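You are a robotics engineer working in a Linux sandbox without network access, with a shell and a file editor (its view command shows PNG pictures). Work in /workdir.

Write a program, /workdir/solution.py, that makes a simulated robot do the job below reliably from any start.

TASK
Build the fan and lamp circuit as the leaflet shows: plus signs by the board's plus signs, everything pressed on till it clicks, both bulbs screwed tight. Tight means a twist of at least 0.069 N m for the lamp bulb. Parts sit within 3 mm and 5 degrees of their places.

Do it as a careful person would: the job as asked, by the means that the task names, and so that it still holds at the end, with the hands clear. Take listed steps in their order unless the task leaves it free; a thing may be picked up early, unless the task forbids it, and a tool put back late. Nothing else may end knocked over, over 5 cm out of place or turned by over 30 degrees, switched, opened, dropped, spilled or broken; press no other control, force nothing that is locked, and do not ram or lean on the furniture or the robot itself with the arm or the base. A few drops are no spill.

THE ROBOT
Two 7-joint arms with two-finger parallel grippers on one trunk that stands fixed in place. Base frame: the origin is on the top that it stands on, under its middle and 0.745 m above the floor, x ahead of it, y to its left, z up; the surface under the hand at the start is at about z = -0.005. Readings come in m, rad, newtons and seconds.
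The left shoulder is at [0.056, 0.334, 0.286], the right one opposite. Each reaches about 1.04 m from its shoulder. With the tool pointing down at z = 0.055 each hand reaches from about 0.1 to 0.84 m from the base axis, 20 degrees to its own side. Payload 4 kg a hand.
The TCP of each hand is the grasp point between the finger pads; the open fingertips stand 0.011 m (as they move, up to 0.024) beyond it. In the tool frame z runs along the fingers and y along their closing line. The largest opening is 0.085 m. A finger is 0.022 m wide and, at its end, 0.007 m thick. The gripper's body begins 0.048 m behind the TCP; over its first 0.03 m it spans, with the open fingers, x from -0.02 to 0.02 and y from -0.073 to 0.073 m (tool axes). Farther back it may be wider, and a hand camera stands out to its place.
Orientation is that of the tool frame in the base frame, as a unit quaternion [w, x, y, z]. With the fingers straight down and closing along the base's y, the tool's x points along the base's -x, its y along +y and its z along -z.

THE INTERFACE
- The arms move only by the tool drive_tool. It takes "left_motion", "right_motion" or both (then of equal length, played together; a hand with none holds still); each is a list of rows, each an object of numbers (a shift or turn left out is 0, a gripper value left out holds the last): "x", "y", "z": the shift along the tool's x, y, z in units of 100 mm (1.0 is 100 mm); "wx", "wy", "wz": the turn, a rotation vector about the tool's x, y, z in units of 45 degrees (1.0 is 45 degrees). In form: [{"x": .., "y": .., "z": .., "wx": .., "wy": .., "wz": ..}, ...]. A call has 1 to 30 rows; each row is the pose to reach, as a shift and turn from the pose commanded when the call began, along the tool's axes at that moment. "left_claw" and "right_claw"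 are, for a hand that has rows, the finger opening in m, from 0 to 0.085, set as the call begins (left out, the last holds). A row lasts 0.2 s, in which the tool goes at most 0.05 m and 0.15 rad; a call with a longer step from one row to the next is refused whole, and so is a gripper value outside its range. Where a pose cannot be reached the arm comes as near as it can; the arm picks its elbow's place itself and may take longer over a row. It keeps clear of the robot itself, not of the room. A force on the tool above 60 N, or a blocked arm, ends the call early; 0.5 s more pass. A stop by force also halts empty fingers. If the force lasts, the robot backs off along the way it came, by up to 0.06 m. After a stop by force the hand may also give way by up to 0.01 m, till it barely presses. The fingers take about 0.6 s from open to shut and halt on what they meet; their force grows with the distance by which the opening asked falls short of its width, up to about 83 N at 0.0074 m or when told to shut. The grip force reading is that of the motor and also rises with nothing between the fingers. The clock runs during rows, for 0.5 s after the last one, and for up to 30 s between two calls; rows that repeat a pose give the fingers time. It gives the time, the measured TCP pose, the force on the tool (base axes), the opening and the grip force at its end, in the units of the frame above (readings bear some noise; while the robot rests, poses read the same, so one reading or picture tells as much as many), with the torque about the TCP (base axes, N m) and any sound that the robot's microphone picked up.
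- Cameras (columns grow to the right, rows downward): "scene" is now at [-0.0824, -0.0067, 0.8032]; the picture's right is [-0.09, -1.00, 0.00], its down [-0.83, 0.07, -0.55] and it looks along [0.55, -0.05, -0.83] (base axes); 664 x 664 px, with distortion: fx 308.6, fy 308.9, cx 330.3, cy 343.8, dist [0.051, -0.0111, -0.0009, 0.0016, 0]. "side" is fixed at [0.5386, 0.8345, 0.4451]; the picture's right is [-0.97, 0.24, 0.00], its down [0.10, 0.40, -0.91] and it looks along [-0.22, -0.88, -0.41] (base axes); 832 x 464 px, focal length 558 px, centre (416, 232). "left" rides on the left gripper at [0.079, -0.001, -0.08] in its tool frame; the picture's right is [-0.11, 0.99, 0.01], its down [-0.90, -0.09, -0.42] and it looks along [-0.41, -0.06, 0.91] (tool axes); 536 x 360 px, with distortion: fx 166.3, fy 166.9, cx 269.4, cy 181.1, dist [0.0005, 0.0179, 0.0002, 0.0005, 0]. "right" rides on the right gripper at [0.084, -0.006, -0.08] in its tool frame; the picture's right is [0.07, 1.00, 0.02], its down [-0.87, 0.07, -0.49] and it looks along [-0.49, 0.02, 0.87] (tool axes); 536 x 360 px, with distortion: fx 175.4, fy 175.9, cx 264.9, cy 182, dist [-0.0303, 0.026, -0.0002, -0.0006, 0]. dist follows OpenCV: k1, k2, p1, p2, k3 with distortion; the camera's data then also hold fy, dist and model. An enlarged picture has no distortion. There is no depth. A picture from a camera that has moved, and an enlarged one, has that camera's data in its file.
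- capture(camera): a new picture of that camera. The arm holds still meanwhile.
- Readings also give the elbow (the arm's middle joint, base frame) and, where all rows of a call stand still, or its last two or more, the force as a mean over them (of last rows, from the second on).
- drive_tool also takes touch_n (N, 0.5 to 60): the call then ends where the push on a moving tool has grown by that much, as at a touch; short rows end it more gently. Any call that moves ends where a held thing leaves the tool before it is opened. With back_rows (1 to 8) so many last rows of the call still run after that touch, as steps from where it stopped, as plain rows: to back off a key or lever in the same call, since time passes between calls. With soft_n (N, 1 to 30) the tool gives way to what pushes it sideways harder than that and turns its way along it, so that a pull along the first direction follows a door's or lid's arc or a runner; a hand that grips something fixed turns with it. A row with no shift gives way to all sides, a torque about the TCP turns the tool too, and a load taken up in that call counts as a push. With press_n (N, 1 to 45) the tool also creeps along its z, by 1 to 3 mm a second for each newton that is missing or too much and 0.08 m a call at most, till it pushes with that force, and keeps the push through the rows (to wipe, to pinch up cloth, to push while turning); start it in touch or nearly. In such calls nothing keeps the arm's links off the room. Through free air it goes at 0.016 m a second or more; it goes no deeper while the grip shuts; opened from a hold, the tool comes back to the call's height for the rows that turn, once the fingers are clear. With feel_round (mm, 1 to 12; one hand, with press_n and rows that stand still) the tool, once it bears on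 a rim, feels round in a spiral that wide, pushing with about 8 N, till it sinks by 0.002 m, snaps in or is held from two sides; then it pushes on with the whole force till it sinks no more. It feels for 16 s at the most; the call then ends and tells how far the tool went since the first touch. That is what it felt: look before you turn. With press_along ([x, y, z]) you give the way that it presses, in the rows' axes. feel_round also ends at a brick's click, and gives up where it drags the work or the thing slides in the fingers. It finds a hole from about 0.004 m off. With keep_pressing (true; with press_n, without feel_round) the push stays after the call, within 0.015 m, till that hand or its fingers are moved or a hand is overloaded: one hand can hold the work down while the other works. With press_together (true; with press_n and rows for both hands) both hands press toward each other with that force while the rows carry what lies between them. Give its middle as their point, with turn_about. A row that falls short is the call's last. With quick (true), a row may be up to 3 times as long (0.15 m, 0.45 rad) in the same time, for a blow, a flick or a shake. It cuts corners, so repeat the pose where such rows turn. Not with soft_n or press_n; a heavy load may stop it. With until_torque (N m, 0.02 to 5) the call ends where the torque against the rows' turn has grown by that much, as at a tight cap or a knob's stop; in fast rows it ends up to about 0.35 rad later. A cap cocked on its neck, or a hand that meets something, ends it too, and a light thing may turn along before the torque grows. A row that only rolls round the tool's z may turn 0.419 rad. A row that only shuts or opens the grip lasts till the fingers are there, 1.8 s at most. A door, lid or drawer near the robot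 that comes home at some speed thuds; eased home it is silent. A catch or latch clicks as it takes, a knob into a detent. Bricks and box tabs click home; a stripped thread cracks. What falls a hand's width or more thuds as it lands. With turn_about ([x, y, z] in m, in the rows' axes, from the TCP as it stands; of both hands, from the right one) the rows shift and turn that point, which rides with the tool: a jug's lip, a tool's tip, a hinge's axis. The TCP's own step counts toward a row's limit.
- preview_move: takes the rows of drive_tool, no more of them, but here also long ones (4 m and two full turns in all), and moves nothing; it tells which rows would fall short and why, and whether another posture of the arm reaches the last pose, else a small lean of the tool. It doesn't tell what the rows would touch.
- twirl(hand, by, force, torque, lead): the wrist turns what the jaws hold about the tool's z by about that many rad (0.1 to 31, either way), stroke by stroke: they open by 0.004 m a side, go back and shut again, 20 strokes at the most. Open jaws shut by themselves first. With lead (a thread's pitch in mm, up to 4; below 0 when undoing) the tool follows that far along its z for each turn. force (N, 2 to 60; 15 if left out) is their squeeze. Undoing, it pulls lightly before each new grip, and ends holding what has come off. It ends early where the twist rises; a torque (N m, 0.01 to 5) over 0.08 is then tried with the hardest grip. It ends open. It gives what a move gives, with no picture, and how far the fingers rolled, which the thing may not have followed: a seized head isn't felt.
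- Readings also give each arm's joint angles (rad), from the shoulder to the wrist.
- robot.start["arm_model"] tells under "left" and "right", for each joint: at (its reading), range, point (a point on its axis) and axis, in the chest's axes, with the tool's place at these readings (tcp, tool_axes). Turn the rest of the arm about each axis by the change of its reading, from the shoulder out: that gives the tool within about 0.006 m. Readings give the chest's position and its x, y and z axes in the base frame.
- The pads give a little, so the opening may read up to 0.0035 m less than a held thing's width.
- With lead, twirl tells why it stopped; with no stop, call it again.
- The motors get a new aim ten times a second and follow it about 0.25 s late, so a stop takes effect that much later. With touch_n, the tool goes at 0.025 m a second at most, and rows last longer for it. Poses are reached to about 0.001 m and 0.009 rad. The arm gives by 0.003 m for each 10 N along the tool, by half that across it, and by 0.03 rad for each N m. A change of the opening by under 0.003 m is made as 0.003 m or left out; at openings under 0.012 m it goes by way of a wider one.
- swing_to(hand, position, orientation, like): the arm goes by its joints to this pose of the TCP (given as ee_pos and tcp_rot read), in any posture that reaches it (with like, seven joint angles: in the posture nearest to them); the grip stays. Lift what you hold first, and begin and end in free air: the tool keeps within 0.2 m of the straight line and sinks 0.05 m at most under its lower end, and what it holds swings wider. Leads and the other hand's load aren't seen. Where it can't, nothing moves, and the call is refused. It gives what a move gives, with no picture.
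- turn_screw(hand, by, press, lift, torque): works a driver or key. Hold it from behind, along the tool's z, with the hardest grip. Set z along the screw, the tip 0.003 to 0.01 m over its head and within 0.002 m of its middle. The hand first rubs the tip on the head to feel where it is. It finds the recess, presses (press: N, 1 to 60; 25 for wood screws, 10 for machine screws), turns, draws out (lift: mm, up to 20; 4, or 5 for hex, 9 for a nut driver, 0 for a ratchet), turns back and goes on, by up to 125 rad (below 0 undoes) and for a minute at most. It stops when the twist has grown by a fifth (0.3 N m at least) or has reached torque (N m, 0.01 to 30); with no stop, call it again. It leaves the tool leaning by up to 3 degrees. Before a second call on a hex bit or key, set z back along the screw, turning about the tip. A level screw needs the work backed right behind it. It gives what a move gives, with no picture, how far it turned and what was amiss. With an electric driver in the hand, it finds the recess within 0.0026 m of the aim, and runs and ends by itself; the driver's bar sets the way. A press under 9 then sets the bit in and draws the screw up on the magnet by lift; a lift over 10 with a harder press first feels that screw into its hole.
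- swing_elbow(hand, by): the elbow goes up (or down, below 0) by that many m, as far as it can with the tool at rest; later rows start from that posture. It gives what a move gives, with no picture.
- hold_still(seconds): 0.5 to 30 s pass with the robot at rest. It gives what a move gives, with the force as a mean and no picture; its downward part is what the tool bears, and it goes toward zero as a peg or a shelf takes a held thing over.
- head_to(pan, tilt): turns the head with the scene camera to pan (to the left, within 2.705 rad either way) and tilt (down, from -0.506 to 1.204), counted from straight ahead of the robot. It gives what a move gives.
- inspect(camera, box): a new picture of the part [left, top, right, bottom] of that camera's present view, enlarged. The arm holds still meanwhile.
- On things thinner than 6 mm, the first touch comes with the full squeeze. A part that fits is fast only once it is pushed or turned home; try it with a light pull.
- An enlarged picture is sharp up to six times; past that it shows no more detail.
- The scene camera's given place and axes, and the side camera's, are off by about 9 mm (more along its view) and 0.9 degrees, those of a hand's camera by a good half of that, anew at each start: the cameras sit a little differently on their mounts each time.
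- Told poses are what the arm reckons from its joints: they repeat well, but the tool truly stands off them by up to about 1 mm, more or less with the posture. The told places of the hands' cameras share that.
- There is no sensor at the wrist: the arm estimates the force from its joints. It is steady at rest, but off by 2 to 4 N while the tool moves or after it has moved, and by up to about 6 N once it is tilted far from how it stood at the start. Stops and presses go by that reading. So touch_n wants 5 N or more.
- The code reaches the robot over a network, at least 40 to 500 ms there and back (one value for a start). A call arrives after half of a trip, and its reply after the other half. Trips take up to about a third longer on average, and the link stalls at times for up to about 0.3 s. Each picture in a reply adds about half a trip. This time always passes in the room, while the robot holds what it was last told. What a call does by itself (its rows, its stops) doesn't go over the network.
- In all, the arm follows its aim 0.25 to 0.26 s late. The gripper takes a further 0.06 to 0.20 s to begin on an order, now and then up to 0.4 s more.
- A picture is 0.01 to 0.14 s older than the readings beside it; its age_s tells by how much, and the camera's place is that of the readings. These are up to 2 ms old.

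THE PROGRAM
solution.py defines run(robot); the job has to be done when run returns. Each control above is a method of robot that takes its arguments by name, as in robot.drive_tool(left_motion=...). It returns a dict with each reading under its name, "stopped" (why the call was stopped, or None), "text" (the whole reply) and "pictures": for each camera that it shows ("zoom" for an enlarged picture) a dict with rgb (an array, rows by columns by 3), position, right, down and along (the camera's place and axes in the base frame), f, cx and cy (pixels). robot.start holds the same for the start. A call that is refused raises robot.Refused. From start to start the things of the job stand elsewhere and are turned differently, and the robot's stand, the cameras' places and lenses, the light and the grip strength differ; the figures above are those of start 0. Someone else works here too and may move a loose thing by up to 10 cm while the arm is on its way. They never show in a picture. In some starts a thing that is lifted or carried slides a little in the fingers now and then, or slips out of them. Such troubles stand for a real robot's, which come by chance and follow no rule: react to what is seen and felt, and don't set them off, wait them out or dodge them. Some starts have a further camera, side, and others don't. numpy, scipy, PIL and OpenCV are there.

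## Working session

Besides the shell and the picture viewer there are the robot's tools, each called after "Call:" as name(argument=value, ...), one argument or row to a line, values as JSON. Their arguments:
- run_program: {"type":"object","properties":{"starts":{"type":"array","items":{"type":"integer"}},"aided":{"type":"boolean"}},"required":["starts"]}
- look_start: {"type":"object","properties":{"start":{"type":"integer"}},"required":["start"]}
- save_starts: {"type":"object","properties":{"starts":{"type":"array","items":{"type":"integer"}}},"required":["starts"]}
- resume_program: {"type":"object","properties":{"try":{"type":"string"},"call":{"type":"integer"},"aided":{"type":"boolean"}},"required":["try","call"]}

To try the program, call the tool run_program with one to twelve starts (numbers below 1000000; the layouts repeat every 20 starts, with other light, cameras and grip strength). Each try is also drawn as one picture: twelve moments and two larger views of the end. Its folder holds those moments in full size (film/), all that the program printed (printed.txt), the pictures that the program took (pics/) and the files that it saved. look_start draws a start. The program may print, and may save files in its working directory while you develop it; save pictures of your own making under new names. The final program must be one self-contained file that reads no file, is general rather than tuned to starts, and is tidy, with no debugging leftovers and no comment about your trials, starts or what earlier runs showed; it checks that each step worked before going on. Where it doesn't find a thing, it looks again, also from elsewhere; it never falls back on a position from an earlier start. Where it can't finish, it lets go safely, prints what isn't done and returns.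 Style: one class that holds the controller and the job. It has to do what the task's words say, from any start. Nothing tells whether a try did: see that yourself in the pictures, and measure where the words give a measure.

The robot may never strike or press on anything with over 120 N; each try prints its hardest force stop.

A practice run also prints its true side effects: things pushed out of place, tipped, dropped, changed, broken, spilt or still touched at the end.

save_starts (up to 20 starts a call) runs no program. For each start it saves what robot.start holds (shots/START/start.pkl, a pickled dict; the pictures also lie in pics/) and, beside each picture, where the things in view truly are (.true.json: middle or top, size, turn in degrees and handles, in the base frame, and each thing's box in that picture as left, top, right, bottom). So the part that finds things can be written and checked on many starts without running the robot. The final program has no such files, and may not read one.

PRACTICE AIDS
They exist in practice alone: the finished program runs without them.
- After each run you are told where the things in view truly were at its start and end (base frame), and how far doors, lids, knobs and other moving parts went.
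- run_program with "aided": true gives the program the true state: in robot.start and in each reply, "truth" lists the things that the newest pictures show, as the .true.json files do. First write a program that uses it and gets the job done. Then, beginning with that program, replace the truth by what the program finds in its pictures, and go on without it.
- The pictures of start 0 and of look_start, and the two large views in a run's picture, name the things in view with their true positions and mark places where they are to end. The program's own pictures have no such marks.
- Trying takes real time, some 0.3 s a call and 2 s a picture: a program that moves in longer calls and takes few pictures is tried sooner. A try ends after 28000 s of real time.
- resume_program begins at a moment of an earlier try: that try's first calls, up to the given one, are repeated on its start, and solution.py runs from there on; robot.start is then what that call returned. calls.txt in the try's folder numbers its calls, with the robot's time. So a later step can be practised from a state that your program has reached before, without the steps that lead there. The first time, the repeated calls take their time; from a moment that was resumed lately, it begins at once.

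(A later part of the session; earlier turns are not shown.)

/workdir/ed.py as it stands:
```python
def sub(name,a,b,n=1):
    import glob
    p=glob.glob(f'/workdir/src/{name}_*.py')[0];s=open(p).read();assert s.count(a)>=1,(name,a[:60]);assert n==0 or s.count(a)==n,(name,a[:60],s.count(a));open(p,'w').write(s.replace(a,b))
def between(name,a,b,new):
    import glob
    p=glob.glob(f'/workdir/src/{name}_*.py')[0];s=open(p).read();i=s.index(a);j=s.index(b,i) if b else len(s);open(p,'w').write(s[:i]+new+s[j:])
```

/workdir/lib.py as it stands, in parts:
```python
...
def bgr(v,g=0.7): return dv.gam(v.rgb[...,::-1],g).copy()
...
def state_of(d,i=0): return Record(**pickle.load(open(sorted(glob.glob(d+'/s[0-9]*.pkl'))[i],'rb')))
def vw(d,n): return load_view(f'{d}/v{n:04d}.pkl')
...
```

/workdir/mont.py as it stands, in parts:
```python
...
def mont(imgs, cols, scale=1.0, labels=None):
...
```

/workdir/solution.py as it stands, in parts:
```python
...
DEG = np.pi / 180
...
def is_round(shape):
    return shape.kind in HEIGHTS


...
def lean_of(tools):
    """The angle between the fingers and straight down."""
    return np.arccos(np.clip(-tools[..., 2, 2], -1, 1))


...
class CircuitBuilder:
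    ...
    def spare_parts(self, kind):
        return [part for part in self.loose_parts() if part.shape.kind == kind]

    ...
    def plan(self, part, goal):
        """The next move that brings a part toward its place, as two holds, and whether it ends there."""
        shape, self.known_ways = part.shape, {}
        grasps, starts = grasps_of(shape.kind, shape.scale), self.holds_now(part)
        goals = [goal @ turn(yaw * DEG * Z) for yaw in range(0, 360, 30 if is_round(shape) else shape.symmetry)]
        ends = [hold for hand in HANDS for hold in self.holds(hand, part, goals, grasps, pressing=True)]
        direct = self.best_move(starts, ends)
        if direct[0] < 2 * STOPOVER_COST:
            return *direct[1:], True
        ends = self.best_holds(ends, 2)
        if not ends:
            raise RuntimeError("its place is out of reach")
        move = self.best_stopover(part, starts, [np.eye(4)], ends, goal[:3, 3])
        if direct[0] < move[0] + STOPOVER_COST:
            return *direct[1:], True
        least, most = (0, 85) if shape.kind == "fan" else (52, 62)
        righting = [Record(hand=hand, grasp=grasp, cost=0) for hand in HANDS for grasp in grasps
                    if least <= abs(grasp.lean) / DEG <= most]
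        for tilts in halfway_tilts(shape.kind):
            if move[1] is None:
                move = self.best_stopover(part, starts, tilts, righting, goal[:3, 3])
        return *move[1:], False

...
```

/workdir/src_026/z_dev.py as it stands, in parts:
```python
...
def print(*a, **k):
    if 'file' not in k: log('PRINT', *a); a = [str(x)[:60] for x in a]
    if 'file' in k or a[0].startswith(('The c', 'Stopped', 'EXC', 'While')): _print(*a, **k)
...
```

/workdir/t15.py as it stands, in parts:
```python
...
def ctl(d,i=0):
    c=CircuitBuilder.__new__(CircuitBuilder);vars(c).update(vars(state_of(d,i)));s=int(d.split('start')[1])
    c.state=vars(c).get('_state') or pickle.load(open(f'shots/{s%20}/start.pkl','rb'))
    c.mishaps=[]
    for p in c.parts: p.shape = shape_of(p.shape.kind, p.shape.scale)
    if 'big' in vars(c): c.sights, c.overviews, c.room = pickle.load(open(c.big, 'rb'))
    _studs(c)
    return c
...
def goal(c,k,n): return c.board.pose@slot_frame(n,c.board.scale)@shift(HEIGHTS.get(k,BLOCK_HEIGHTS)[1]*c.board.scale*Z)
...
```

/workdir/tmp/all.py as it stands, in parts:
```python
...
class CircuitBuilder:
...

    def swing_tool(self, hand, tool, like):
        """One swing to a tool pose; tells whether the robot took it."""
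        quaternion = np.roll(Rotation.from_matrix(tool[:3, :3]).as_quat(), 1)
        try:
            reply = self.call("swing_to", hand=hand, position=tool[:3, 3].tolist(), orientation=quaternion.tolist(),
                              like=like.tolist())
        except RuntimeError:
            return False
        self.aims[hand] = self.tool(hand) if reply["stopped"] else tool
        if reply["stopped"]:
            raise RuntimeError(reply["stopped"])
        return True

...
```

Call:
resume_program(
  try="026_start205",
  call=583,
)

```text
start 205: the program ran to its end; ended at 1352 s after 26 calls; force stops 0; side effects: none; picture: runs/027_start205/film.png
truly, at the start (base frame, m): bridge block middle [0.174, -0.133, 0.005], turned 87.0 degrees; bridge block middle [0.226, 0.035, 0.005], turned -91.0 degrees; bridge block middle [0.461, 0.21, 0.005], turned -144.0 degrees; fuse block middle [0.203, -0.392, 0.007], turned 44.0 degrees; diode block middle [0.286, 0.169, 0.008], turned 148.0 degrees; resistor block middle [0.163, -0.045, 0.008], turned -71.0 degrees; resistor block middle [0.163, -0.322, 0.008], turned -56.0 degrees; capacitor block middle [0.214, -0.221, 0.008], turned -167.0 degrees; buzzer block middle [0.361, -0.43, 0.01], turned -143.0 degrees; lamp block middle [0.309, 0.072, 0.009], turned 146.0 degrees; lamp block middle [0.428, -0.579, 0.009], turned 11.0 degrees; motor block middle [0.505, -0.215, 0.008], turned 101.0 degrees; lamp bulb middle [0.293, -0.37, 0.007], turned -43.0 degrees; lamp bulb middle [0.434, 0.095, 0.007], turned -122.0 degrees; fan middle [0.313, -0.538, 0.009], turned 176.0 degrees; power pack middle [0.538, 0.012, 0.012], turned -24.0 degrees
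truly, at the end (base frame, m): bridge block middle [0.445, -0.147, 0.019], turned -91.0 degrees; bridge block middle [0.443, -0.257, 0.019], turned -91.0 degrees; bridge block middle [0.291, -0.201, 0.019], turned -91.0 degrees; fuse block middle [0.446, -0.086, 0.022], turned 89.0 degrees; diode block middle [0.292, -0.084, 0.022], turned -91.0 degrees; resistor block middle [0.339, -0.117, 0.022], turned -91.0 degrees; resistor block middle [0.339, -0.171, 0.022], turned -91.0 degrees; capacitor block middle [0.337, -0.284, 0.027], turned 89.0 degrees; buzzer block middle [0.396, -0.285, 0.024], turned -91.0 degrees; lamp block middle [0.398, -0.118, 0.024], turned 89.0 degrees; lamp block middle [0.397, -0.172, 0.024], turned 89.0 degrees; motor block middle [0.367, -0.23, 0.037], turned -91.0 degrees; lamp bulb middle [0.398, -0.118, 0.043], turned 72.0 degrees; lamp bulb middle [0.397, -0.172, 0.043], turned 42.0 degrees; fan middle [0.364, -0.235, 0.065], turned -121.0 degrees; power pack middle [0.37, -0.051, 0.026], turned -91.0 degrees
The circuit is built.
```

```bash
cd /workdir && cat > t42.py <<'E'
from t15 import *
ims=[]
for s in (101,104,108):
    d=f'runs/012_start{s}';c=state_of(d,-1)
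    L=[i for i in c.index if i[0]=='leaflet'];print(s,[(i[1],round(vw(d,i[1]).f)) for i in L])
    ims+=[bgr(vw(d,i[1])) for i in L][-1:]
cv2.imwrite('tmp/a.png',mont(ims,3,1.0))
E
python3 t42.py; ls runs/005_start0 | head -50 | tr '\n' ' '; ls runs/026_start201/film
```

```text
101 [(119, 616), (120, 660), (121, 590), (122, 654)]
104 [(119, 535), (120, 586), (121, 546), (122, 609)]
108 [(121, 530), (122, 601), (123, 539), (124, 594)]
board0.pkl board1.pkl board2.pkl board3.pkl board4.pkl boardz0.pkl boardz1.pkl boardz2.pkl boardz3.pkl boardz4.pkl boardz5.pkl calls.txt film film.png grip0.pkl grip1.pkl grip2.pkl grip3.pkl gripb0.pkl gripb1.pkl gripb2.pkl gripb3.pkl log.txt obl00.pkl obl03.pkl obl04.pkl obl06.pkl obl07.pkl obl08.pkl obl09.pkl obl11.pkl obl12.pkl obl13.pkl obl14.pkl obl15.pkl pics printed.txt solution.py top00.pkl top03.pkl top04.pkl top06.pkl top07.pkl top08.pkl top09.pkl top11.pkl top12.pkl top13.pkl top14.pkl top15.pkl 00_0s.png
01_45s.png
02_101s.png
03_150s.png
04_217s.png
05_339s.png
06_474s.png
07_720s.png
08_844s.png
09_991s.png
10_1276s.png
11_1505s.png
```

View /workdir/tmp/a.png

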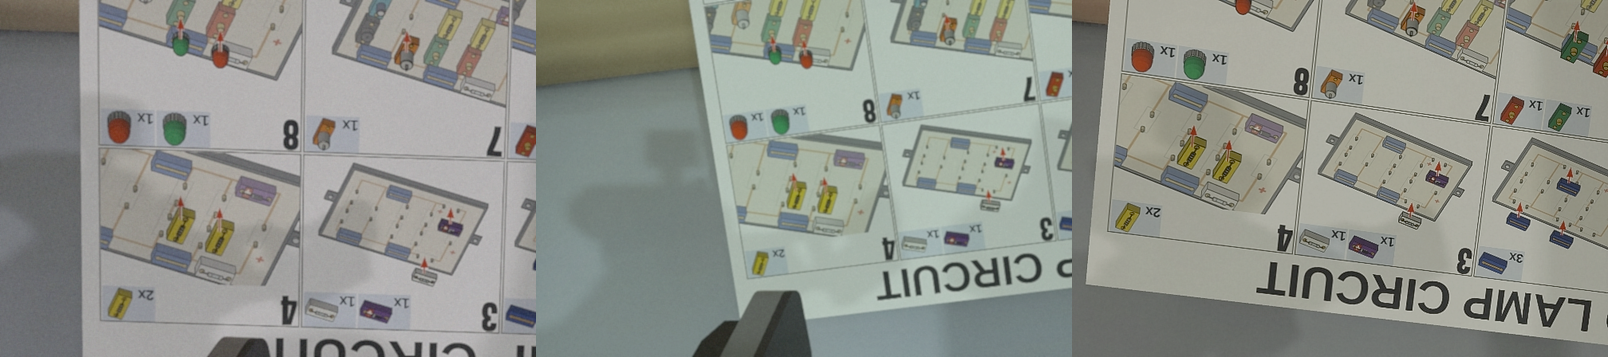

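```bash
cd /workdir && cat > t42.py <<'E'
from t15 import *
ims=[bgr(vw('runs/012_start108',n))[::-1,::-1].copy() for n in (122,123)]
cv2.imwrite('tmp/a.png',mont(ims,2,1.5))
E
python3 t42.py
```

```text
(no output)
```

View /workdir/tmp/a.png

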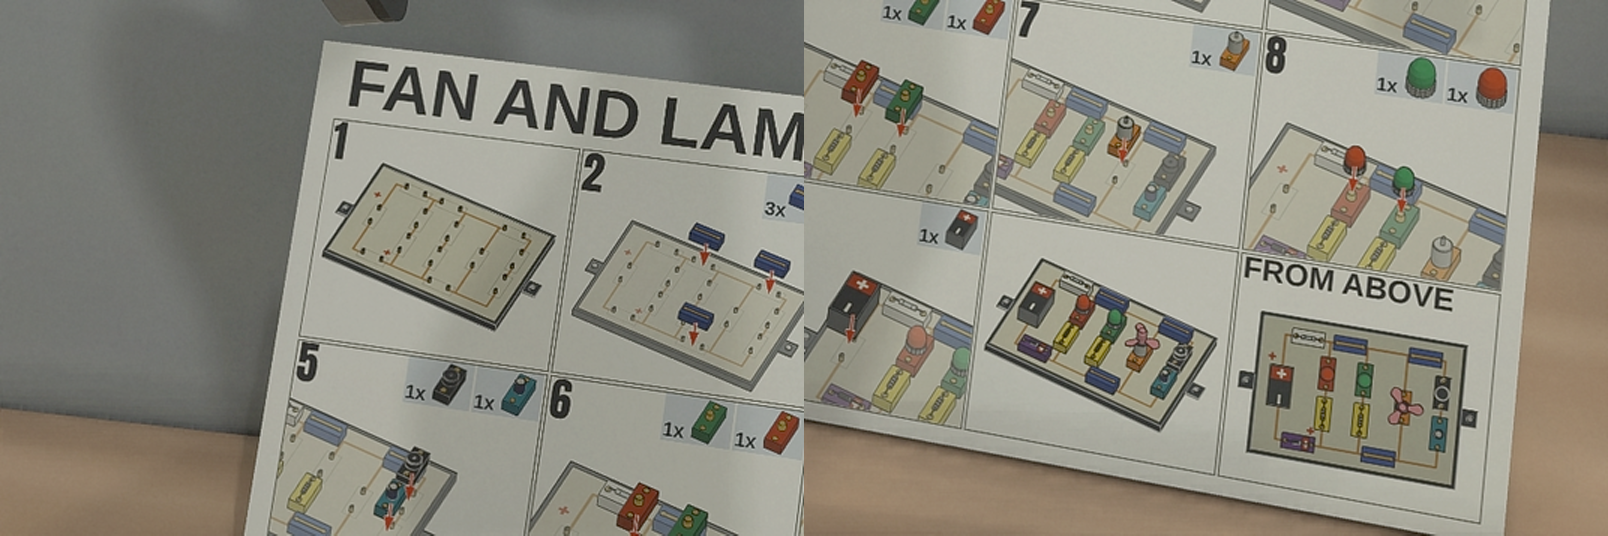

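View /workdir/runs/026_start208/film.png

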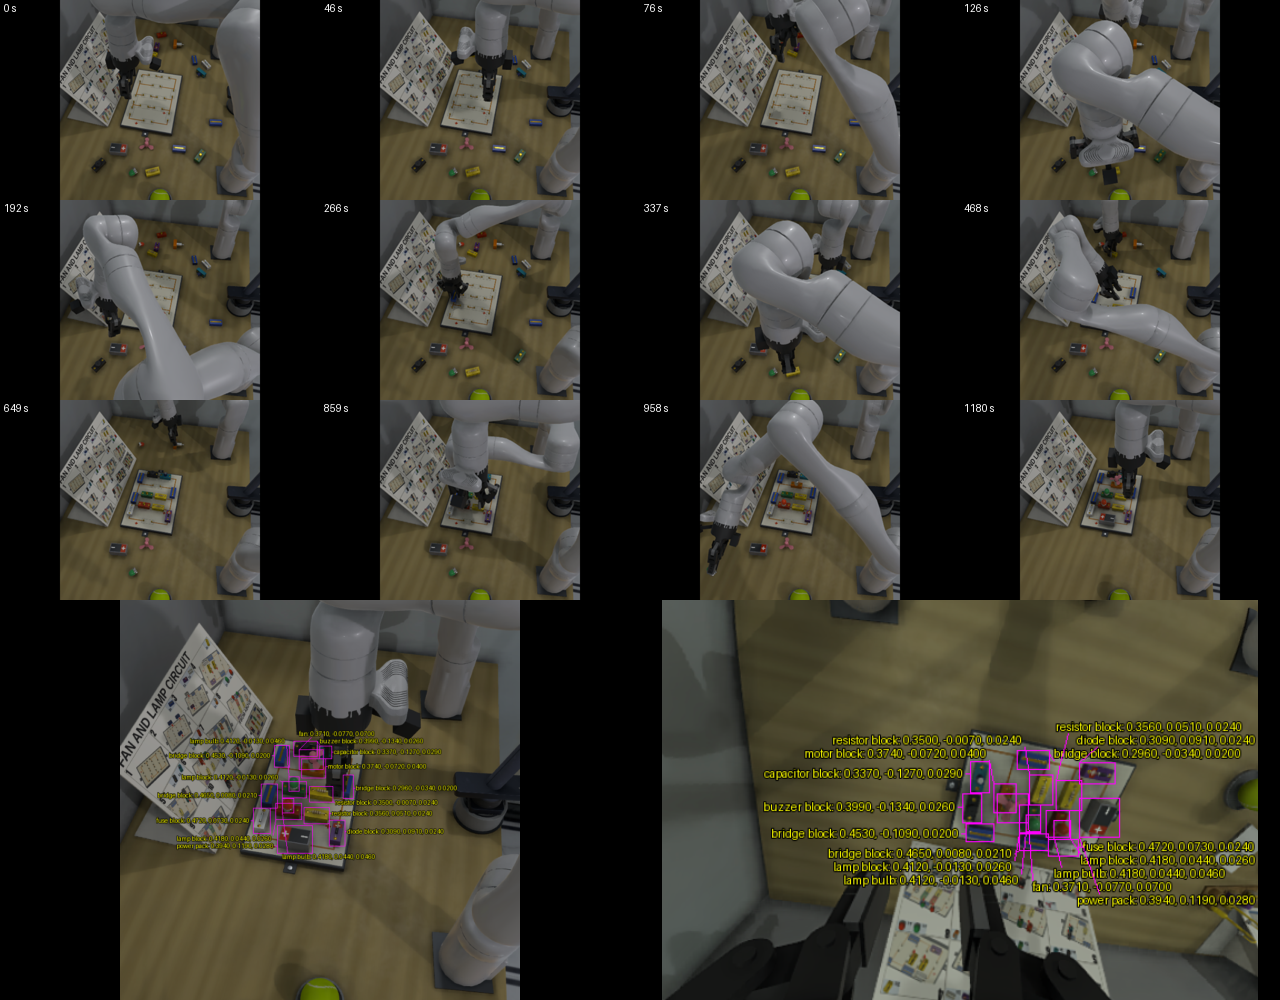

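```bash
cd /workdir && cat > tmp/e.py <<'E'
import sys; sys.path.insert(0,'/workdir')
from ed import *
sub('o','range(0, 360, 30 if is_round(shape) else shape.symmetry)]','range(0, 360, shape.symmetry or 30)]')
E
python3 tmp/e.py; cat > t43.py <<'E'
from t15 import *
for d in sorted(glob.glob('runs/022_*')+glob.glob('runs/026_*')):
    c=ctl(d,14);k,n=c.to_do[0];p=c.spare_parts(k)[0];t=''
    for _ in range(3):
        a,b,fin=c.plan(p,goal(c,k,n))
        if not a: t+='FAIL';break
        t+='%s%d/%d '%(a.hand[0].upper(),round(lean_of(a.tool)/DEG),round(lean_of(b.tool)/DEG));p.pose=b.pose
        if fin:break
    print(d[-3:],k,t,end=' | ')
E
OMP_NUM_THREADS=1 python3 t43.py; cat src/*.py > solution.py
```

```text
131 fan R0/0  | 132 fan L0/0  | 133 fan R0/0  | 134 fan R0/0  | 135 fan L0/0  | 136 fan R10/10  | 137 fan R10/10  | 138 fan L0/0  | 139 fan R0/0  | 140 fan L0/0  | 201 fan R0/0  | 202 fan L0/0  | 203 fan R0/0  | 204 fan R10/10  | 205 fan R0/0  | 206 fan L0/0  | 207 fan R0/0  | 208 fan L0/0  | 209 fan L0/0  | 210 fan R0/0  | 
```

Call:
run_program(
  starts=[211,212,213,214,215,216,217,218,219,220],
)

```text
start 211: the program ran to its end; ended at 253 s after 142 calls; force stops 0; side effects: none; picture: runs/028_start211/film.png
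truly, at the start (base frame, m): bridge block middle [0.148, -0.298, 0.007], turned 52.0 degrees; bridge block middle [0.029, -0.429, 0.007], turned 160.0 degrees; bridge block middle [0.162, -0.142, 0.007], turned 166.0 degrees; fuse block middle [0.247, -0.683, 0.01], turned 56.0 degrees; diode block middle [0.137, -0.007, 0.01], turned 50.0 degrees; resistor block middle [0.05, -0.193, 0.01], turned -43.0 degrees; resistor block middle [0.316, -0.581, 0.01], turned 17.0 degrees; capacitor block middle [0.128, -0.424, 0.01], turned -15.0 degrees; buzzer block middle [0.203, -0.272, 0.012], turned -2.0 degrees; lamp block middle [0.254, -0.047, 0.012], turned -114.0 degrees; lamp block middle [0.122, -0.211, 0.012], turned -56.0 degrees; motor block middle [0.102, -0.586, 0.01], turned 40.0 degrees; lamp bulb middle [0.387, -0.619, 0.009], turned -10.0 degrees; lamp bulb middle [0.497, -0.029, 0.009], turned 177.0 degrees; fan middle [0.389, -0.102, 0.012], turned -121.0 degrees; power pack middle [0.411, -0.713, 0.014], turned -67.0 degrees
truly, at the end (base frame, m): bridge block middle [0.148, -0.298, 0.007], turned 52.0 degrees; bridge block middle [0.029, -0.429, 0.007], turned 160.0 degrees; bridge block middle [0.162, -0.142, 0.007], turned 166.0 degrees; fuse block middle [0.247, -0.683, 0.01], turned 56.0 degrees; diode block middle [0.137, -0.007, 0.01], turned 50.0 degrees; resistor block middle [0.05, -0.193, 0.01], turned -43.0 degrees; resistor block middle [0.316, -0.581, 0.01], turned 17.0 degrees; capacitor block middle [0.128, -0.424, 0.01], turned -15.0 degrees; buzzer block middle [0.203, -0.272, 0.012], turned -2.0 degrees; lamp block middle [0.254, -0.047, 0.012], turned -114.0 degrees; lamp block middle [0.122, -0.211, 0.012], turned -56.0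 degrees; motor block middle [0.102, -0.586, 0.01], turned 40.0 degrees; lamp bulb middle [0.387, -0.619, 0.009], turned -10.0 degrees; lamp bulb middle [0.497, -0.029, 0.009], turned 177.0 degrees; fan middle [0.389, -0.102, 0.012], turned -121.0 degrees; power pack middle [0.411, -0.713, 0.014], turned -67.0 degrees
Stopped, the arm can't swing that way. Not fitted: bridge, b

start 212: the program ran to its end; ended at 1063 s after 666 calls; force stops 0; side effects: none; picture: runs/028_start212/film.png
truly, at the start (base frame, m): bridge block middle [0.321, -0.282, 0.007], turned -166.0 degrees; bridge block middle [0.422, 0.255, 0.007], turned -149.0 degrees; bridge block middle [0.513, -0.336, 0.007], turned 29.0 degrees; fuse block middle [0.292, 0.227, 0.01], turned 105.0 degrees; diode block middle [0.175, 0.004, 0.01], turned -73.0 degrees; resistor block middle [0.359, -0.504, 0.01], turned -6.0 degrees; resistor block middle [0.167, -0.156, 0.01], turned 58.0 degrees; capacitor block middle [0.051, 0.225, 0.01], turned 154.0 degrees; buzzer block middle [0.088, 0.065, 0.012], turned 168.0 degrees; lamp block middle [0.619, 0.209, 0.012], turned 36.0 degrees; lamp block middle [0.175, -0.385, 0.012], turned 39.0 degrees; motor block middle [0.32, -0.374, 0.01], turned 174.0 degrees; lamp bulb middle [0.418, -0.421, 0.009], turned -91.0 degrees; lamp bulb middle [0.539, 0.241, 0.009], turned -93.0 degrees; fan middle [0.482, 0.198, 0.012], turned 37.0 degrees; power pack middle [0.45, -0.275, 0.015], turned 52.0 degrees
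truly, at the end (base frame, m): bridge block middle [0.452, -0.046, 0.022], turned -89.0 degrees; bridge block middle [0.289, -0.108, 0.022], turned 91.0 degrees; bridge block middle [0.454, -0.163, 0.022], turned 91.0 degrees; fuse block middle [0.45, 0.02, 0.025], turned 91.0 degrees; diode block middle [0.287, 0.016, 0.026], turned -89.0 degrees; resistor block middle [0.339, -0.075, 0.026], turned 91.0 degrees; resistor block middle [0.338, -0.017, 0.026], turned 91.0 degrees; capacitor block middle [0.342, -0.195, 0.031], turned -89.0 degrees; buzzer block middle [0.404, -0.194, 0.028], turned 91.0 degrees; lamp block middle [0.4, -0.016, 0.027], turned -89.0 degrees; lamp block middle [0.401, -0.074, 0.027], turned 91.0 degrees; motor block middle [0.372, -0.137, 0.041], turned -89.0 degrees; lamp bulb middle [0.48, -0.424, 0.009], turned 157.0 degrees; lamp bulb middle [0.539, 0.241, 0.009], turned -93.0 degrees; fan middle [0.482, 0.198, 0.012], turned 37.0 degrees; power pack middle [0.45, -0.275, 0.015], turned 52.0 degrees
Stopped, red bulb: it can't be found and gripped. Not fitted

start 213: the program ran to its end; ended at 1336 s after 633 calls; force stops 0; side effects: none; picture: runs/028_start213/film.png
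truly, at the start (base frame, m): bridge block middle [0.312, 0.196, 0.002], turned 112.0 degrees; bridge block middle [0.258, -0.327, 0.002], turned 97.0 degrees; bridge block middle [0.54, 0.407, 0.002], turned -105.0 degrees; fuse block middle [0.209, -0.402, 0.005], turned -41.0 degrees; diode block middle [0.514, 0.268, 0.005], turned 90.0 degrees; resistor block middle [0.448, 0.214, 0.005], turned -90.0 degrees; resistor block middle [0.086, 0.178, 0.005], turned -88.0 degrees; capacitor block middle [0.547, -0.325, 0.005], turned 36.0 degrees; buzzer block middle [0.18, -0.141, 0.007], turned 34.0 degrees; lamp block middle [0.571, -0.399, 0.007], turned 157.0 degrees; lamp block middle [0.407, -0.25, 0.007], turned 0.0 degrees; motor block middle [0.22, 0.196, 0.005], turned -123.0 degrees; lamp bulb middle [0.393, -0.321, 0.004], turned -14.0 degrees; lamp bulb middle [0.4, 0.387, 0.004], turned 57.0 degrees; fan middle [0.288, 0.273, 0.007], turned 82.0 degrees; power pack middle [0.301, -0.233, 0.009], turned 42.0 degrees
truly, at the end (base frame, m): bridge block middle [0.426, -0.019, 0.016], turned 92.0 degrees; bridge block middle [0.43, -0.126, 0.016], turned 92.0 degrees; bridge block middle [0.279, -0.079, 0.016], turned -88.0 degrees; fuse block middle [0.424, 0.041, 0.019], turned -88.0 degrees; diode block middle [0.275, 0.035, 0.019], turned -88.0 degrees; resistor block middle [0.322, 0.005, 0.019], turned -88.0 degrees; resistor block middle [0.324, -0.048, 0.019], turned -88.0 degrees; capacitor block middle [0.328, -0.157, 0.024], turned 92.0 degrees; buzzer block middle [0.385, -0.155, 0.021], turned 92.0 degrees; lamp block middle [0.379, 0.007, 0.021], turned -88.0 degrees; lamp block middle [0.381, -0.046, 0.021], turned 92.0 degrees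; motor block middle [0.354, -0.103, 0.034], turned 92.0 degrees; lamp bulb middle [0.379, 0.007, 0.039], turned -129.0 degrees; lamp bulb middle [0.381, -0.046, 0.039], turned -171.0 degrees; fan middle [0.36, -0.103, 0.061], turned 2.0 degrees; power pack middle [0.348, 0.071, 0.023], turned -88.0 degrees
The circuit is built.

start 214: the program ran to its end; ended at 1326 s after 642 calls; force stops 0; side effects: none; picture: runs/028_start214/film.png
truly, at the start (base frame, m): bridge block middle [0.199, 0.004, 0.003], turned 129.0 degrees; bridge block middle [0.184, -0.234, 0.003], turned 32.0 degrees; bridge block middle [0.428, 0.378, 0.003], turned -161.0 degrees; fuse block middle [0.43, 0.213, 0.005], turned 173.0 degrees; diode block middle [0.602, 0.344, 0.006], turned 108.0 degrees; resistor block middle [0.254, -0.236, 0.006], turned 3.0 degrees; resistor block middle [0.15, -0.042, 0.006], turned -174.0 degrees; capacitor block middle [0.514, 0.306, 0.006], turned -67.0 degrees; buzzer block middle [0.12, 0.159, 0.008], turned 153.0 degrees; lamp block middle [0.375, -0.327, 0.007], turned 83.0 degrees; lamp block middle [0.2, -0.327, 0.007], turned 120.0 degrees; motor block middle [0.638, -0.362, 0.006], turned -111.0 degrees; lamp bulb middle [0.474, -0.287, 0.005], turned 135.0 degrees; lamp bulb middle [0.36, 0.3, 0.005], turned 140.0 degrees; fan middle [0.267, 0.168, 0.007], turned -16.0 degrees; power pack middle [0.637, -0.274, 0.01], turned 146.0 degrees
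truly, at the end (base frame, m): bridge block middle [0.453, -0.024, 0.016], turned 97.0 degrees; bridge block middle [0.465, -0.125, 0.017], turned 97.0 degrees; bridge block middle [0.319, -0.092, 0.016], turned 97.0 degrees; fuse block middle [0.446, 0.032, 0.019], turned 97.0 degrees; diode block middle [0.306, 0.015, 0.019], turned -83.0 degrees; resistor block middle [0.359, -0.059, 0.019], turned 97.0 degrees; resistor block middle [0.353, -0.009, 0.019], turned -83.0 degrees; capacitor block middle [0.371, -0.163, 0.023], turned 97.0 degrees; buzzer block middle [0.425, -0.156, 0.021], turned 97.0 degrees; lamp block middle [0.406, -0.003, 0.02], turned 97.0 degrees; lamp block middle [0.412, -0.053, 0.02], turned 97.0 degrees; motor block middle [0.392, -0.109, 0.033], turned 97.0 degrees; lamp bulb middle [0.406, -0.003, 0.038], turned 38.0 degrees; lamp bulb middle [0.412, -0.053, 0.038], turned 3.0 degrees; fan middle [0.397, -0.109, 0.059], turned 7.0 degrees; power pack middle [0.372, 0.055, 0.023], turned -83.0 degrees
The circuit is built.

start 215: the program ran to its end; ended at 1364 s after 617 calls; force stops 0; side effects: none; picture: runs/028_start215/film.png
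truly, at the start (base frame, m): bridge block middle [0.294, -0.141, -0.001], turned 168.0 degrees; bridge block middle [0.537, 0.424, -0.001], turned -94.0 degrees; bridge block middle [0.415, 0.318, -0.001], turned 149.0 degrees; fuse block middle [0.404, -0.301, 0.002], turned -88.0 degrees; diode block middle [0.277, 0.462, 0.002], turned -66.0 degrees; resistor block middle [0.171, 0.231, 0.002], turned 149.0 degrees; resistor block middle [0.21, -0.297, 0.002], turned 98.0 degrees; capacitor block middle [0.289, -0.238, 0.002], turned 60.0 degrees; buzzer block middle [0.324, 0.342, 0.004], turned 96.0 degrees; lamp block middle [0.133, -0.095, 0.003], turned 25.0 degrees; lamp block middle [0.259, 0.376, 0.003], turned -63.0 degrees; motor block middle [0.225, 0.316, 0.002], turned 129.0 degrees; lamp bulb middle [0.564, -0.147, 0.001], turned -34.0 degrees; lamp bulb middle [0.374, 0.413, 0.001], turned -49.0 degrees; fan middle [0.454, -0.048, 0.003], turned 87.0 degrees; power pack middle [0.538, -0.224, 0.006], turned -68.0 degrees
truly, at the end (base frame, m): bridge block middle [0.402, 0.022, 0.012], turned -86.0 degrees; bridge block middle [0.257, 0.063, 0.013], turned -86.0 degrees; bridge block middle [0.395, 0.124, 0.012], turned 94.0 degrees; fuse block middle [0.391, 0.181, 0.015], turned -86.0 degrees; diode block middle [0.249, 0.171, 0.015], turned -86.0 degrees; resistor block middle [0.295, 0.144, 0.015], turned 94.0 degrees; resistor block middle [0.299, 0.094, 0.015], turned 94.0 degrees; capacitor block middle [0.306, -0.011, 0.02], turned 94.0 degrees; buzzer block middle [0.36, -0.007, 0.017], turned 94.0 degrees; lamp block middle [0.349, 0.148, 0.017], turned 94.0 degrees; lamp block middle [0.353, 0.098, 0.017], turned -86.0 degrees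; motor block middle [0.329, 0.042, 0.029], turned -86.0 degrees; lamp bulb middle [0.349, 0.148, 0.034], turned -163.0 degrees; lamp bulb middle [0.353, 0.098, 0.034], turned 167.0 degrees; fan middle [0.326, 0.046, 0.055], turned 124.0 degrees; power pack middle [0.318, 0.208, 0.019], turned -86.0 degrees
The circuit is built.

start 216: the program ran to its end; ended at 1251 s after 578 calls; force stops 0; side effects: none; picture: runs/028_start216/film.png
truly, at the start (base frame, m): bridge block middle [0.52, 0.368, 0.007], turned -141.0 degrees; bridge block middle [0.446, 0.226, 0.007], turned -167.0 degrees; bridge block middle [0.142, -0.211, 0.007], turned -80.0 degrees; fuse block middle [0.213, -0.162, 0.009], turned -81.0 degrees; diode block middle [0.185, -0.01, 0.01], turned 101.0 degrees; resistor block middle [0.467, -0.33, 0.01], turned -3.0 degrees; resistor block middle [0.143, 0.219, 0.01], turned 90.0 degrees; capacitor block middle [0.438, -0.197, 0.01], turned -103.0 degrees; buzzer block middle [0.253, 0.203, 0.012], turned -128.0 degrees; lamp block middle [0.349, -0.281, 0.011], turned -36.0 degrees; lamp block middle [0.207, 0.09, 0.011], turned -62.0 degrees; motor block middle [0.407, 0.304, 0.01], turned -80.0 degrees; lamp bulb middle [0.409, -0.377, 0.009], turned -98.0 degrees; lamp bulb middle [0.497, 0.265, 0.009], turned 53.0 degrees; fan middle [0.312, -0.387, 0.011], turned 134.0 degrees; power pack middle [0.61, 0.337, 0.014], turned 13.0 degrees
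truly, at the end (base frame, m): bridge block middle [0.283, -0.037, 0.021], turned 89.0 degrees; bridge block middle [0.439, 0.013, 0.021], turned 88.0 degrees; bridge block middle [0.435, -0.096, 0.021], turned -93.0 degrees; fuse block middle [0.441, 0.075, 0.024], turned -92.0 degrees; diode block middle [0.288, 0.08, 0.024], turned -92.0 degrees; resistor block middle [0.332, -0.008, 0.024], turned 88.0 degrees; resistor block middle [0.334, 0.046, 0.024], turned 88.0 degrees; capacitor block middle [0.328, -0.121, 0.029], turned 88.0 degrees; buzzer block middle [0.386, -0.123, 0.026], turned -92.0 degrees; lamp block middle [0.392, 0.044, 0.026], turned 88.0 degrees; lamp block middle [0.39, -0.01, 0.026], turned -92.0 degrees; motor block middle [0.359, -0.067, 0.039], turned -92.0 degrees; lamp bulb middle [0.392, 0.044, 0.044], turned 38.0 degrees; lamp bulb middle [0.39, -0.01, 0.044], turned 11.0 degrees; fan middle [0.356, -0.062, 0.067], turned 118.0 degrees; power pack middle [0.365, 0.112, 0.028], turned -92.0 degrees
The circuit is built.

start 217: the program ran to its end; ended at 1279 s after 633 calls; force stops 0; side effects: none; picture: runs/028_start217/film.png
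truly, at the start (base frame, m): bridge block middle [0.181, -0.173, 0.004], turned 119.0 degrees; bridge block middle [0.317, 0.027, 0.004], turned -162.0 degrees; fuse block middle [0.397, -0.671, 0.006], turned 74.0 degrees; diode block middle [0.171, -0.071, 0.007], turned -116.0 degrees; resistor block middle [0.229, -0.802, 0.007], turned 132.0 degrees; resistor block middle [0.345, -0.042, 0.007], turned 12.0 degrees; capacitor block middle [0.292, -0.608, 0.007], turned -115.0 degrees; buzzer block middle [0.123, -0.695, 0.009], turned 150.0 degrees; lamp block middle [0.097, -0.041, 0.008], turned -43.0 degrees; lamp block middle [0.131, -0.259, 0.008], turned -174.0 degrees; motor block middle [0.367, -0.571, 0.007], turned 33.0 degrees; lamp bulb middle [0.501, -0.706, 0.006], turned -109.0 degrees; lamp bulb middle [0.369, -0.098, 0.006], turned 86.0 degrees; fan middle [0.539, -0.025, 0.008], turned 11.0 degrees; power pack middle [0.027, -0.644, 0.011], turned 58.0 degrees; fishing rod middle [0.39, 0.193, 0.065], turned -97.0 degrees
truly, at the end (base frame, m): bridge block middle [0.355, -0.358, 0.018], turned 88.0 degrees; bridge block middle [0.352, -0.465, 0.018], turned 88.0 degrees; bridge block middle [0.204, -0.407, 0.018], turned -92.0 degrees; fuse block middle [0.357, -0.298, 0.02], turned -91.0 degrees; diode block middle [0.208, -0.293, 0.021], turned -92.0 degrees; resistor block middle [0.251, -0.379, 0.021], turned 88.0 degrees; resistor block middle [0.253, -0.326, 0.021], turned -91.0 degrees; capacitor block middle [0.248, -0.489, 0.026], turned -92.0 degrees; buzzer block middle [0.305, -0.491, 0.023], turned -92.0 degrees; lamp block middle [0.31, -0.328, 0.022], turned -92.0 degrees; lamp block middle [0.308, -0.381, 0.022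], turned -92.0 degrees; motor block middle [0.278, -0.437, 0.035], turned 88.0 degrees; lamp bulb middle [0.31, -0.328, 0.041], turned 126.0 degrees; lamp bulb middle [0.308, -0.381, 0.041], turned 157.0 degrees; fan middle [0.275, -0.442, 0.063], turned -122.0 degrees; power pack middle [0.283, -0.262, 0.025], turned -92.0 degrees
The circuit is built.

start 218: the program ran to its end; ended at 1313 s after 571 calls; force stops 0; side effects: none; picture: runs/028_start218/film.png
truly, at the start (base frame, m): bridge block middle [0.417, 0.382, 0.006], turned 31.0 degrees; bridge block middle [0.292, 0.243, 0.006], turned -1.0 degrees; bridge block middle [0.188, 0.038, 0.006], turned 151.0 degrees; fuse block middle [0.362, -0.415, 0.009], turned -59.0 degrees; diode block middle [0.182, 0.16, 0.009], turned -50.0 degrees; resistor block middle [0.392, 0.221, 0.009], turned -43.0 degrees; resistor block middle [0.533, 0.391, 0.009], turned -101.0 degrees; capacitor block middle [0.243, -0.142, 0.009], turned 61.0 degrees; buzzer block middle [0.582, 0.34, 0.011], turned 15.0 degrees; lamp block middle [0.204, 0.406, 0.01], turned 113.0 degrees; lamp block middle [0.323, -0.331, 0.01], turned 80.0 degrees; motor block middle [0.402, -0.236, 0.009], turned 68.0 degrees; lamp bulb middle [0.245, -0.216, 0.008], turned 75.0 degrees; lamp bulb middle [0.369, 0.308, 0.008], turned -138.0 degrees; fan middle [0.109, -0.124, 0.01], turned -178.0 degrees; power pack middle [0.494, -0.291, 0.013], turned -41.0 degrees
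truly, at the end (base frame, m): bridge block middle [0.269, 0.009, 0.02], turned -95.0 degrees; bridge block middle [0.422, 0.05, 0.02], turned -95.0 degrees; bridge block middle [0.413, -0.057, 0.02], turned 85.0 degrees; fuse block middle [0.427, 0.109, 0.023], turned 85.0 degrees; diode block middle [0.279, 0.122, 0.023], turned -95.0 degrees; resistor block middle [0.322, 0.087, 0.023], turned -95.0 degrees; resistor block middle [0.318, 0.034, 0.023], turned 85.0 degrees; capacitor block middle [0.308, -0.075, 0.028], turned -95.0 degrees; buzzer block middle [0.365, -0.08, 0.025], turned -95.0 degrees; lamp block middle [0.378, 0.082, 0.024], turned 85.0 degrees; lamp block middle [0.374, 0.029, 0.024], turned 85.0 degrees; motor block middle [0.341, -0.025, 0.037], turned -95.0 degrees; lamp bulb middle [0.378, 0.082, 0.043], turned 120.0 degrees; lamp bulb middle [0.374, 0.029, 0.043], turned -145.0 degrees; fan middle [0.339, -0.019, 0.065], turned 115.0 degrees; power pack middle [0.356, 0.148, 0.027], turned -95.0 degrees
The circuit is built.

start 219: the program ran to its end; ended at 1237 s after 599 calls; force stops 0; side effects: none; picture: runs/028_start219/film.png
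truly, at the start (base frame, m): bridge block middle [0.19, 0.11, -0.001], turned -101.0 degrees; bridge block middle [0.504, 0.108, -0.001], turned 98.0 degrees; bridge block middle [0.163, -0.228, -0.001], turned 56.0 degrees; fuse block middle [0.193, 0.009, 0.001], turned 120.0 degrees; diode block middle [0.312, -0.215, 0.001], turned -83.0 degrees; resistor block middle [0.625, -0.294, 0.001], turned 158.0 degrees; resistor block middle [0.207, 0.189, 0.001], turned -29.0 degrees; capacitor block middle [0.482, 0.209, 0.001], turned -83.0 degrees; buzzer block middle [0.481, 0.001, 0.003], turned 86.0 degrees; lamp block middle [0.486, 0.367, 0.003], turned -79.0 degrees; lamp block middle [0.215, -0.168, 0.003], turned 97.0 degrees; motor block middle [0.221, -0.238, 0.001], turned 57.0 degrees; lamp bulb middle [0.521, -0.354, 0.001], turned 138.0 degrees; lamp bulb middle [0.272, 0.275, 0.0], turned -101.0 degrees; fan middle [0.26, 0.15, 0.003], turned -97.0 degrees; power pack middle [0.417, -0.32, 0.005], turned 68.0 degrees
truly, at the end (base frame, m): bridge block middle [0.284, -0.047, 0.012], turned -94.0 degrees; bridge block middle [0.43, -0.005, 0.012], turned 86.0 degrees; bridge block middle [0.423, -0.108, 0.012], turned 86.0 degrees; fuse block middle [0.435, 0.052, 0.014], turned 86.0 degrees; diode block middle [0.292, 0.062, 0.015], turned -94.0 degrees; resistor block middle [0.33, -0.022, 0.015], turned -94.0 degrees; resistor block middle [0.334, 0.029, 0.015], turned -94.0 degrees; capacitor block middle [0.323, -0.127, 0.02], turned 86.0 degrees; buzzer block middle [0.377, -0.131, 0.017], turned 86.0 degrees; lamp block middle [0.388, 0.025, 0.016], turned -94.0 degrees; lamp block middle [0.385, -0.026, 0.016], turned 86.0 degrees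; motor block middle [0.353, -0.078, 0.029], turned 86.0 degrees; lamp bulb middle [0.388, 0.025, 0.034], turned -50.0 degrees; lamp bulb middle [0.385, -0.026, 0.034], turned -42.0 degrees; fan middle [0.35, -0.083, 0.055], turned -124.0 degrees; power pack middle [0.366, 0.089, 0.019], turned -94.0 degrees
The circuit is built.

start 220: the program ran to its end; ended at 1645 s after 707 calls; force stops 0; side effects: none; picture: runs/028_start220/film.png
truly, at the start (base frame, m): bridge block middle [0.368, 0.147, 0.003], turned 83.0 degrees; bridge block middle [0.254, -0.3, 0.003], turned -177.0 degrees; bridge block middle [0.325, 0.389, 0.003], turned 108.0 degrees; fuse block middle [0.465, 0.152, 0.005], turned 81.0 degrees; diode block middle [0.268, -0.368, 0.005], turned -16.0 degrees; resistor block middle [0.107, 0.06, 0.005], turned 176.0 degrees; resistor block middle [0.388, -0.279, 0.005], turned 159.0 degrees; capacitor block middle [0.252, 0.312, 0.005], turned -75.0 degrees; buzzer block middle [0.46, -0.482, 0.007], turned 164.0 degrees; lamp block middle [0.534, 0.287, 0.007], turned 124.0 degrees; lamp block middle [0.114, -0.219, 0.007], turned 63.0 degrees; motor block middle [0.22, 0.151, 0.005], turned 46.0 degrees; lamp bulb middle [0.589, -0.29, 0.005], turned -57.0 degrees; lamp bulb middle [0.267, 0.267, 0.005], turned 98.0 degrees; fan middle [0.236, -0.236, 0.007], turned -131.0 degrees; power pack middle [0.201, 0.199, 0.009], turned -83.0 degrees
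truly, at the end (base frame, m): bridge block middle [0.259, -0.067, 0.017], turned -89.0 degrees; bridge block middle [0.402, -0.013, 0.017], turned -90.0 degrees; bridge block middle [0.403, -0.116, 0.016], turned 91.0 degrees; fuse block middle [0.401, 0.044, 0.019], turned 91.0 degrees; diode block middle [0.258, 0.042, 0.019], turned -89.0 degrees; resistor block middle [0.303, -0.038, 0.019], turned 91.0 degrees; resistor block middle [0.303, 0.013, 0.019], turned -89.0 degrees; capacitor block middle [0.305, -0.143, 0.024], turned 91.0 degrees; buzzer block middle [0.359, -0.143, 0.021], turned 91.0 degrees; lamp block middle [0.357, 0.013, 0.02], turned 91.0 degrees; lamp block middle [0.358, -0.037, 0.02], turned 91.0 degrees; motor block middle [0.331, -0.092, 0.033], turned 91.0 degrees; lamp bulb middle [0.357, 0.013, 0.038], turned -62.0 degrees; lamp bulb middle [0.358, -0.037, 0.038], turned -94.0 degrees; fan middle [0.329, -0.097, 0.059], turned -119.0 degrees; power pack middle [0.329, 0.075, 0.023], turned -89.0 degrees
The circuit is built.
```

```bash
cd /workdir && grep -E "PRINT|FOUND|review True|leant|pop|Error|REFUSED" runs/028_*/log.txt | grep -v "is built" | sed -E 's/runs.028_start//; s/.log.txt//; s/array//g; s/ +/ /g; s/it found no way there; nothing moved//; s/swing_to//' | cut -c1-150 | uniq -c | head -60; ./lg 028_start212 130 | grep -A100 "PLAN red bulb" | grep -v "review False" | head -40; cat > t42.py <<'E'
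from t15 import *
ims=[]
for s,n in ((108,123),(101,121)):
    im=bgr(vw(f'runs/012_start{s}',n))[::-1,::-1].copy();ims.append(im)
a=ims[0][195:335,280:460]
cv2.imwrite('tmp/a.png',cv2.resize(a,None,fx=4,fy=4,interpolation=cv2.INTER_CUBIC))
E
python3 t42.py
```

```text
      1 211:#128  right REFUSED  [-0.054, 0.349, 2.011, 1.717, -0.319, 1.578, -2.623] [ 0.937 0.831 2.324 2.134 -0.327 1.722 -2.603]
      1 211:#129  right REFUSED  [0.401, 0.632, 2.18, 1.925, -0.344, 1.672, -2.557] [ 0.937 0.831 2.324 2.134 -0.327 1.722 -2.603]
      1 211:#130  right REFUSED  [0.651, 0.75, 2.262, 2.03, -0.339, 1.71, -2.552] [ 0.937 0.831 2.324 2.134 -0.327 1.722 -2.603]
      1 211:#131  right REFUSED  [0.801, 0.82, 2.309, 2.093, -0.337, 1.73, -2.55] [ 0.937 0.831 2.324 2.134 -0.327 1.722 -2.603]
      1 211:#131  right REFUSED  [0.801, 0.82, 2.309, 2.093, -0.337, 1.73, -2.55] [ 0.887 0.807 2.308 2.113 -0.326 1.715 -2.604]
      1 211:PRINT Stopped, the arm can't swing that way. Not fitted: bridge, bridge, bridge, diode, fuse, resistor, resistor, buzzer, capacitor, red lamp, gre
      1 212:#453  left REFUSED  [1.381, 1.312, 1.283, 0.955, -1.723, 0.871, 0.794] [ 1.406 1.228 1.217 0.698 -0.964 0.811 2.055]
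      1 212:PRINT Stopped, red bulb: it can't be found and gripped. Not fitted: red bulb, green bulb, fan, power pack.
      1 213:PRINT red lamp: it no longer lies as it did; trying again
      1 213: FOUND [('red lamp', ([ 0.499, -0.335, 0.003]), ([0., 0., 1.]), '0.71', None)]
      1 213: #435 t=752.2 swing R dq=0.004 p=[0.382,-0.0449,0.0328] F=[-0.9,-0.5,0.1] w=0.0216 g=41.5 | heard: pop
      1 213:PRINT green lamp: it has come loose again; trying again
      1 213: #447 t=770.9 drive L d=[-0.4,-0.0,-98.2] n=5 p=[0.3805,-0.0453,0.1347] F=[-1.2,0.5,0.8] w=0.0216 g=41.3 | heard: pop
      1 214:PRINT bridge: it no longer lies as it did; trying again
      1 214: FOUND [('bridge', ([0.515, 0.342, 0.003]), ([0., 0., 1.]), '0.79', None)]
      3 215:PRINT resistor: the other arm is in the way; trying again
      1 215:PRINT resistor: it no longer lies as it did; trying again
      1 215: FOUND [('resistor', ([ 0.181, -0.361, -0.001]), ([0., 0., 1.]), '0.72', None)]
      2 215:PRINT resistor: the other arm is in the way; trying again
      1 216:PRINT bridge: stopped (left hand): the held thing left the tool; the commanded pose is now the measured one; trying again
      1 216: FOUND [('bridge', ([0.419, 0.066, 0.021]), ([0. , 0.03, 1. ]), '0.73', None)]
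      1 217:PRINT bridge: it no longer lies as it did; trying again
      1 217: FOUND [('bridge', ([ 0.042, -0.435, 0.004]), ([0., 0., 1.]), '0.80', None)]
      1 219:PRINT green bulb: it no longer lies as it did; trying again
      1 219: FOUND [('green bulb', ([0.421, 0.251, 0.009]), ([0., 0., 1.]), '0.58', None)]
      1 220:PRINT bridge: it no longer lies as it did; trying again
      1 220: FOUND [('bridge', ([0.422, 0.176, 0.003]), ([0., 0., 1.]), '0.78', None)]
      1 220:PRINT bridge: stopped in row 4 (left hand): the held thing left the tool; the commanded pose is now the measured one; trying again
      1 220: FOUND [('bridge', ([0.419, 0.179, 0.003]), ([0., 0., 1.]), '0.88', None)]
      1 220:PRINT resistor: stopped in row 1 (right hand): the held thing left the tool; the commanded pose is now the measured one; trying again
      1 220: FOUND [('resistor', ([ 0.294, -0.017, 0.02 ]), ([ 0.01, 0.51, -0.86]), '0.81', None)]
      1 220:PRINT motor: stopped (right hand): the held thing left the tool; the commanded pose is now the measured one; trying again
      1 220: FOUND [('motor', ([0.205, 0.119, 0.006]), ([0., 1., 0.]), '0.68', None)]
      1 220:PRINT motor: stopped in row 6 (right hand): the held thing left the tool; the commanded pose is now the measured one; trying again
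      1 220: FOUND [('motor', ([0.093, 0.09 , 0.006]), ([0., 1., 0.]), '0.69', None)]
      1 220:#600  right REFUSED  [0.087, 0.492, 0.504, 1.969, -1.295, 0.401, -0.632] [ 0.606 0.684 0.565 2.197 -1.532 -0.589 -0.018]
PLAN red bulb right lean -7 play 16 at [ 0.432 -0.415] -> right lean -7 play 16 at [ 0.48  -0.441] w 23.6 False
 measure off 1.9 col 0.29 out 0.37 shown 1.00
 measure off 1.7 col 0.09 out 0.34 shown 1.00
 held
PLAN red bulb right lean -7 play 16 at [ 0.48  -0.441] -> right lean -7 play 16 at [ 0.48  -0.441] w 23.6 False
 measure off 1.1 col 0.30 out 0.39 shown 1.00
 measure off 0.9 col 0.10 out 0.38 shown 1.00
 held
PLAN red bulb right lean -7 play 16 at [ 0.48  -0.441] -> right lean -7 play 16 at [ 0.48  -0.441] w 23.6 False
 measure off 1.5 col 0.29 out 0.44 shown 1.00
 measure off 1.1 col 0.10 out 0.37 shown 1.00
 held
PLAN red bulb right lean -7 play 16 at [ 0.48  -0.441] -> right lean -7 play 16 at [ 0.48  -0.441] w 23.6 False
 measure off 0.4 col 0.30 out 0.43 shown 1.00
 measure off 0.6 col 0.10 out 0.38 shown 1.00
 held
PLAN red bulb right lean -7 play 16 at [ 0.48  -0.441] -> right lean -7 play 16 at [ 0.48  -0.441] w 23.6 False
 measure off 1.2 col 0.30 out 0.45 shown 1.00
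 measure off 0.5 col 0.11 out 0.38 shown 1.00
 held
PLAN red bulb right lean -7 play 16 at [ 0.48  -0.441] -> right lean -7 play 16 at [ 0.48  -0.441] w 23.6 False
 measure off 1.4 col 0.32 out 0.43 shown 1.00
 measure off 1.0 col 0.12 out 0.38 shown 1.00
 held
PLAN red bulb right lean -7 play 16 at [ 0.48  -0.441] -> right lean -7 play 16 at [ 0.48  -0.441] w 23.6 False
 measure off 1.4 col 0.33 out 0.43 shown 1.00
 measure off 0.9 col 0.10 out 0.37 shown 1.00
 held
PLAN red bulb right lean -7 play 16 at [ 0.48  -0.441] -> right lean -7 play 16 at [ 0.48  -0.441] w 23.6 False
 measure off 0.2 col 0.30 out 0.41 shown 1.00
 measure off 0.8 col 0.09 out 0.38 shown 1.00
 held
PLAN red bulb right lean -7 play 16 at [ 0.48  -0.441] -> right lean -7 play 16 at [ 0.48  -0.441] w 23.6 False
 measure off 1.6 col 0.31 out 0.42 shown 1.00
 measure off 1.5 col 0.10 out 0.38 shown 1.00
 held
PLAN red bulb right lean -7 play 16 at [ 0.48  -0.441] -> right lean -7 play 16 at [ 0.48  -0.441] w 23.6 False
 measure off 1.3 col 0.31 out 0.42 shown 1.00
 measure off 0.9 col 0.10 out 0.38 shown 1.00
 held
```

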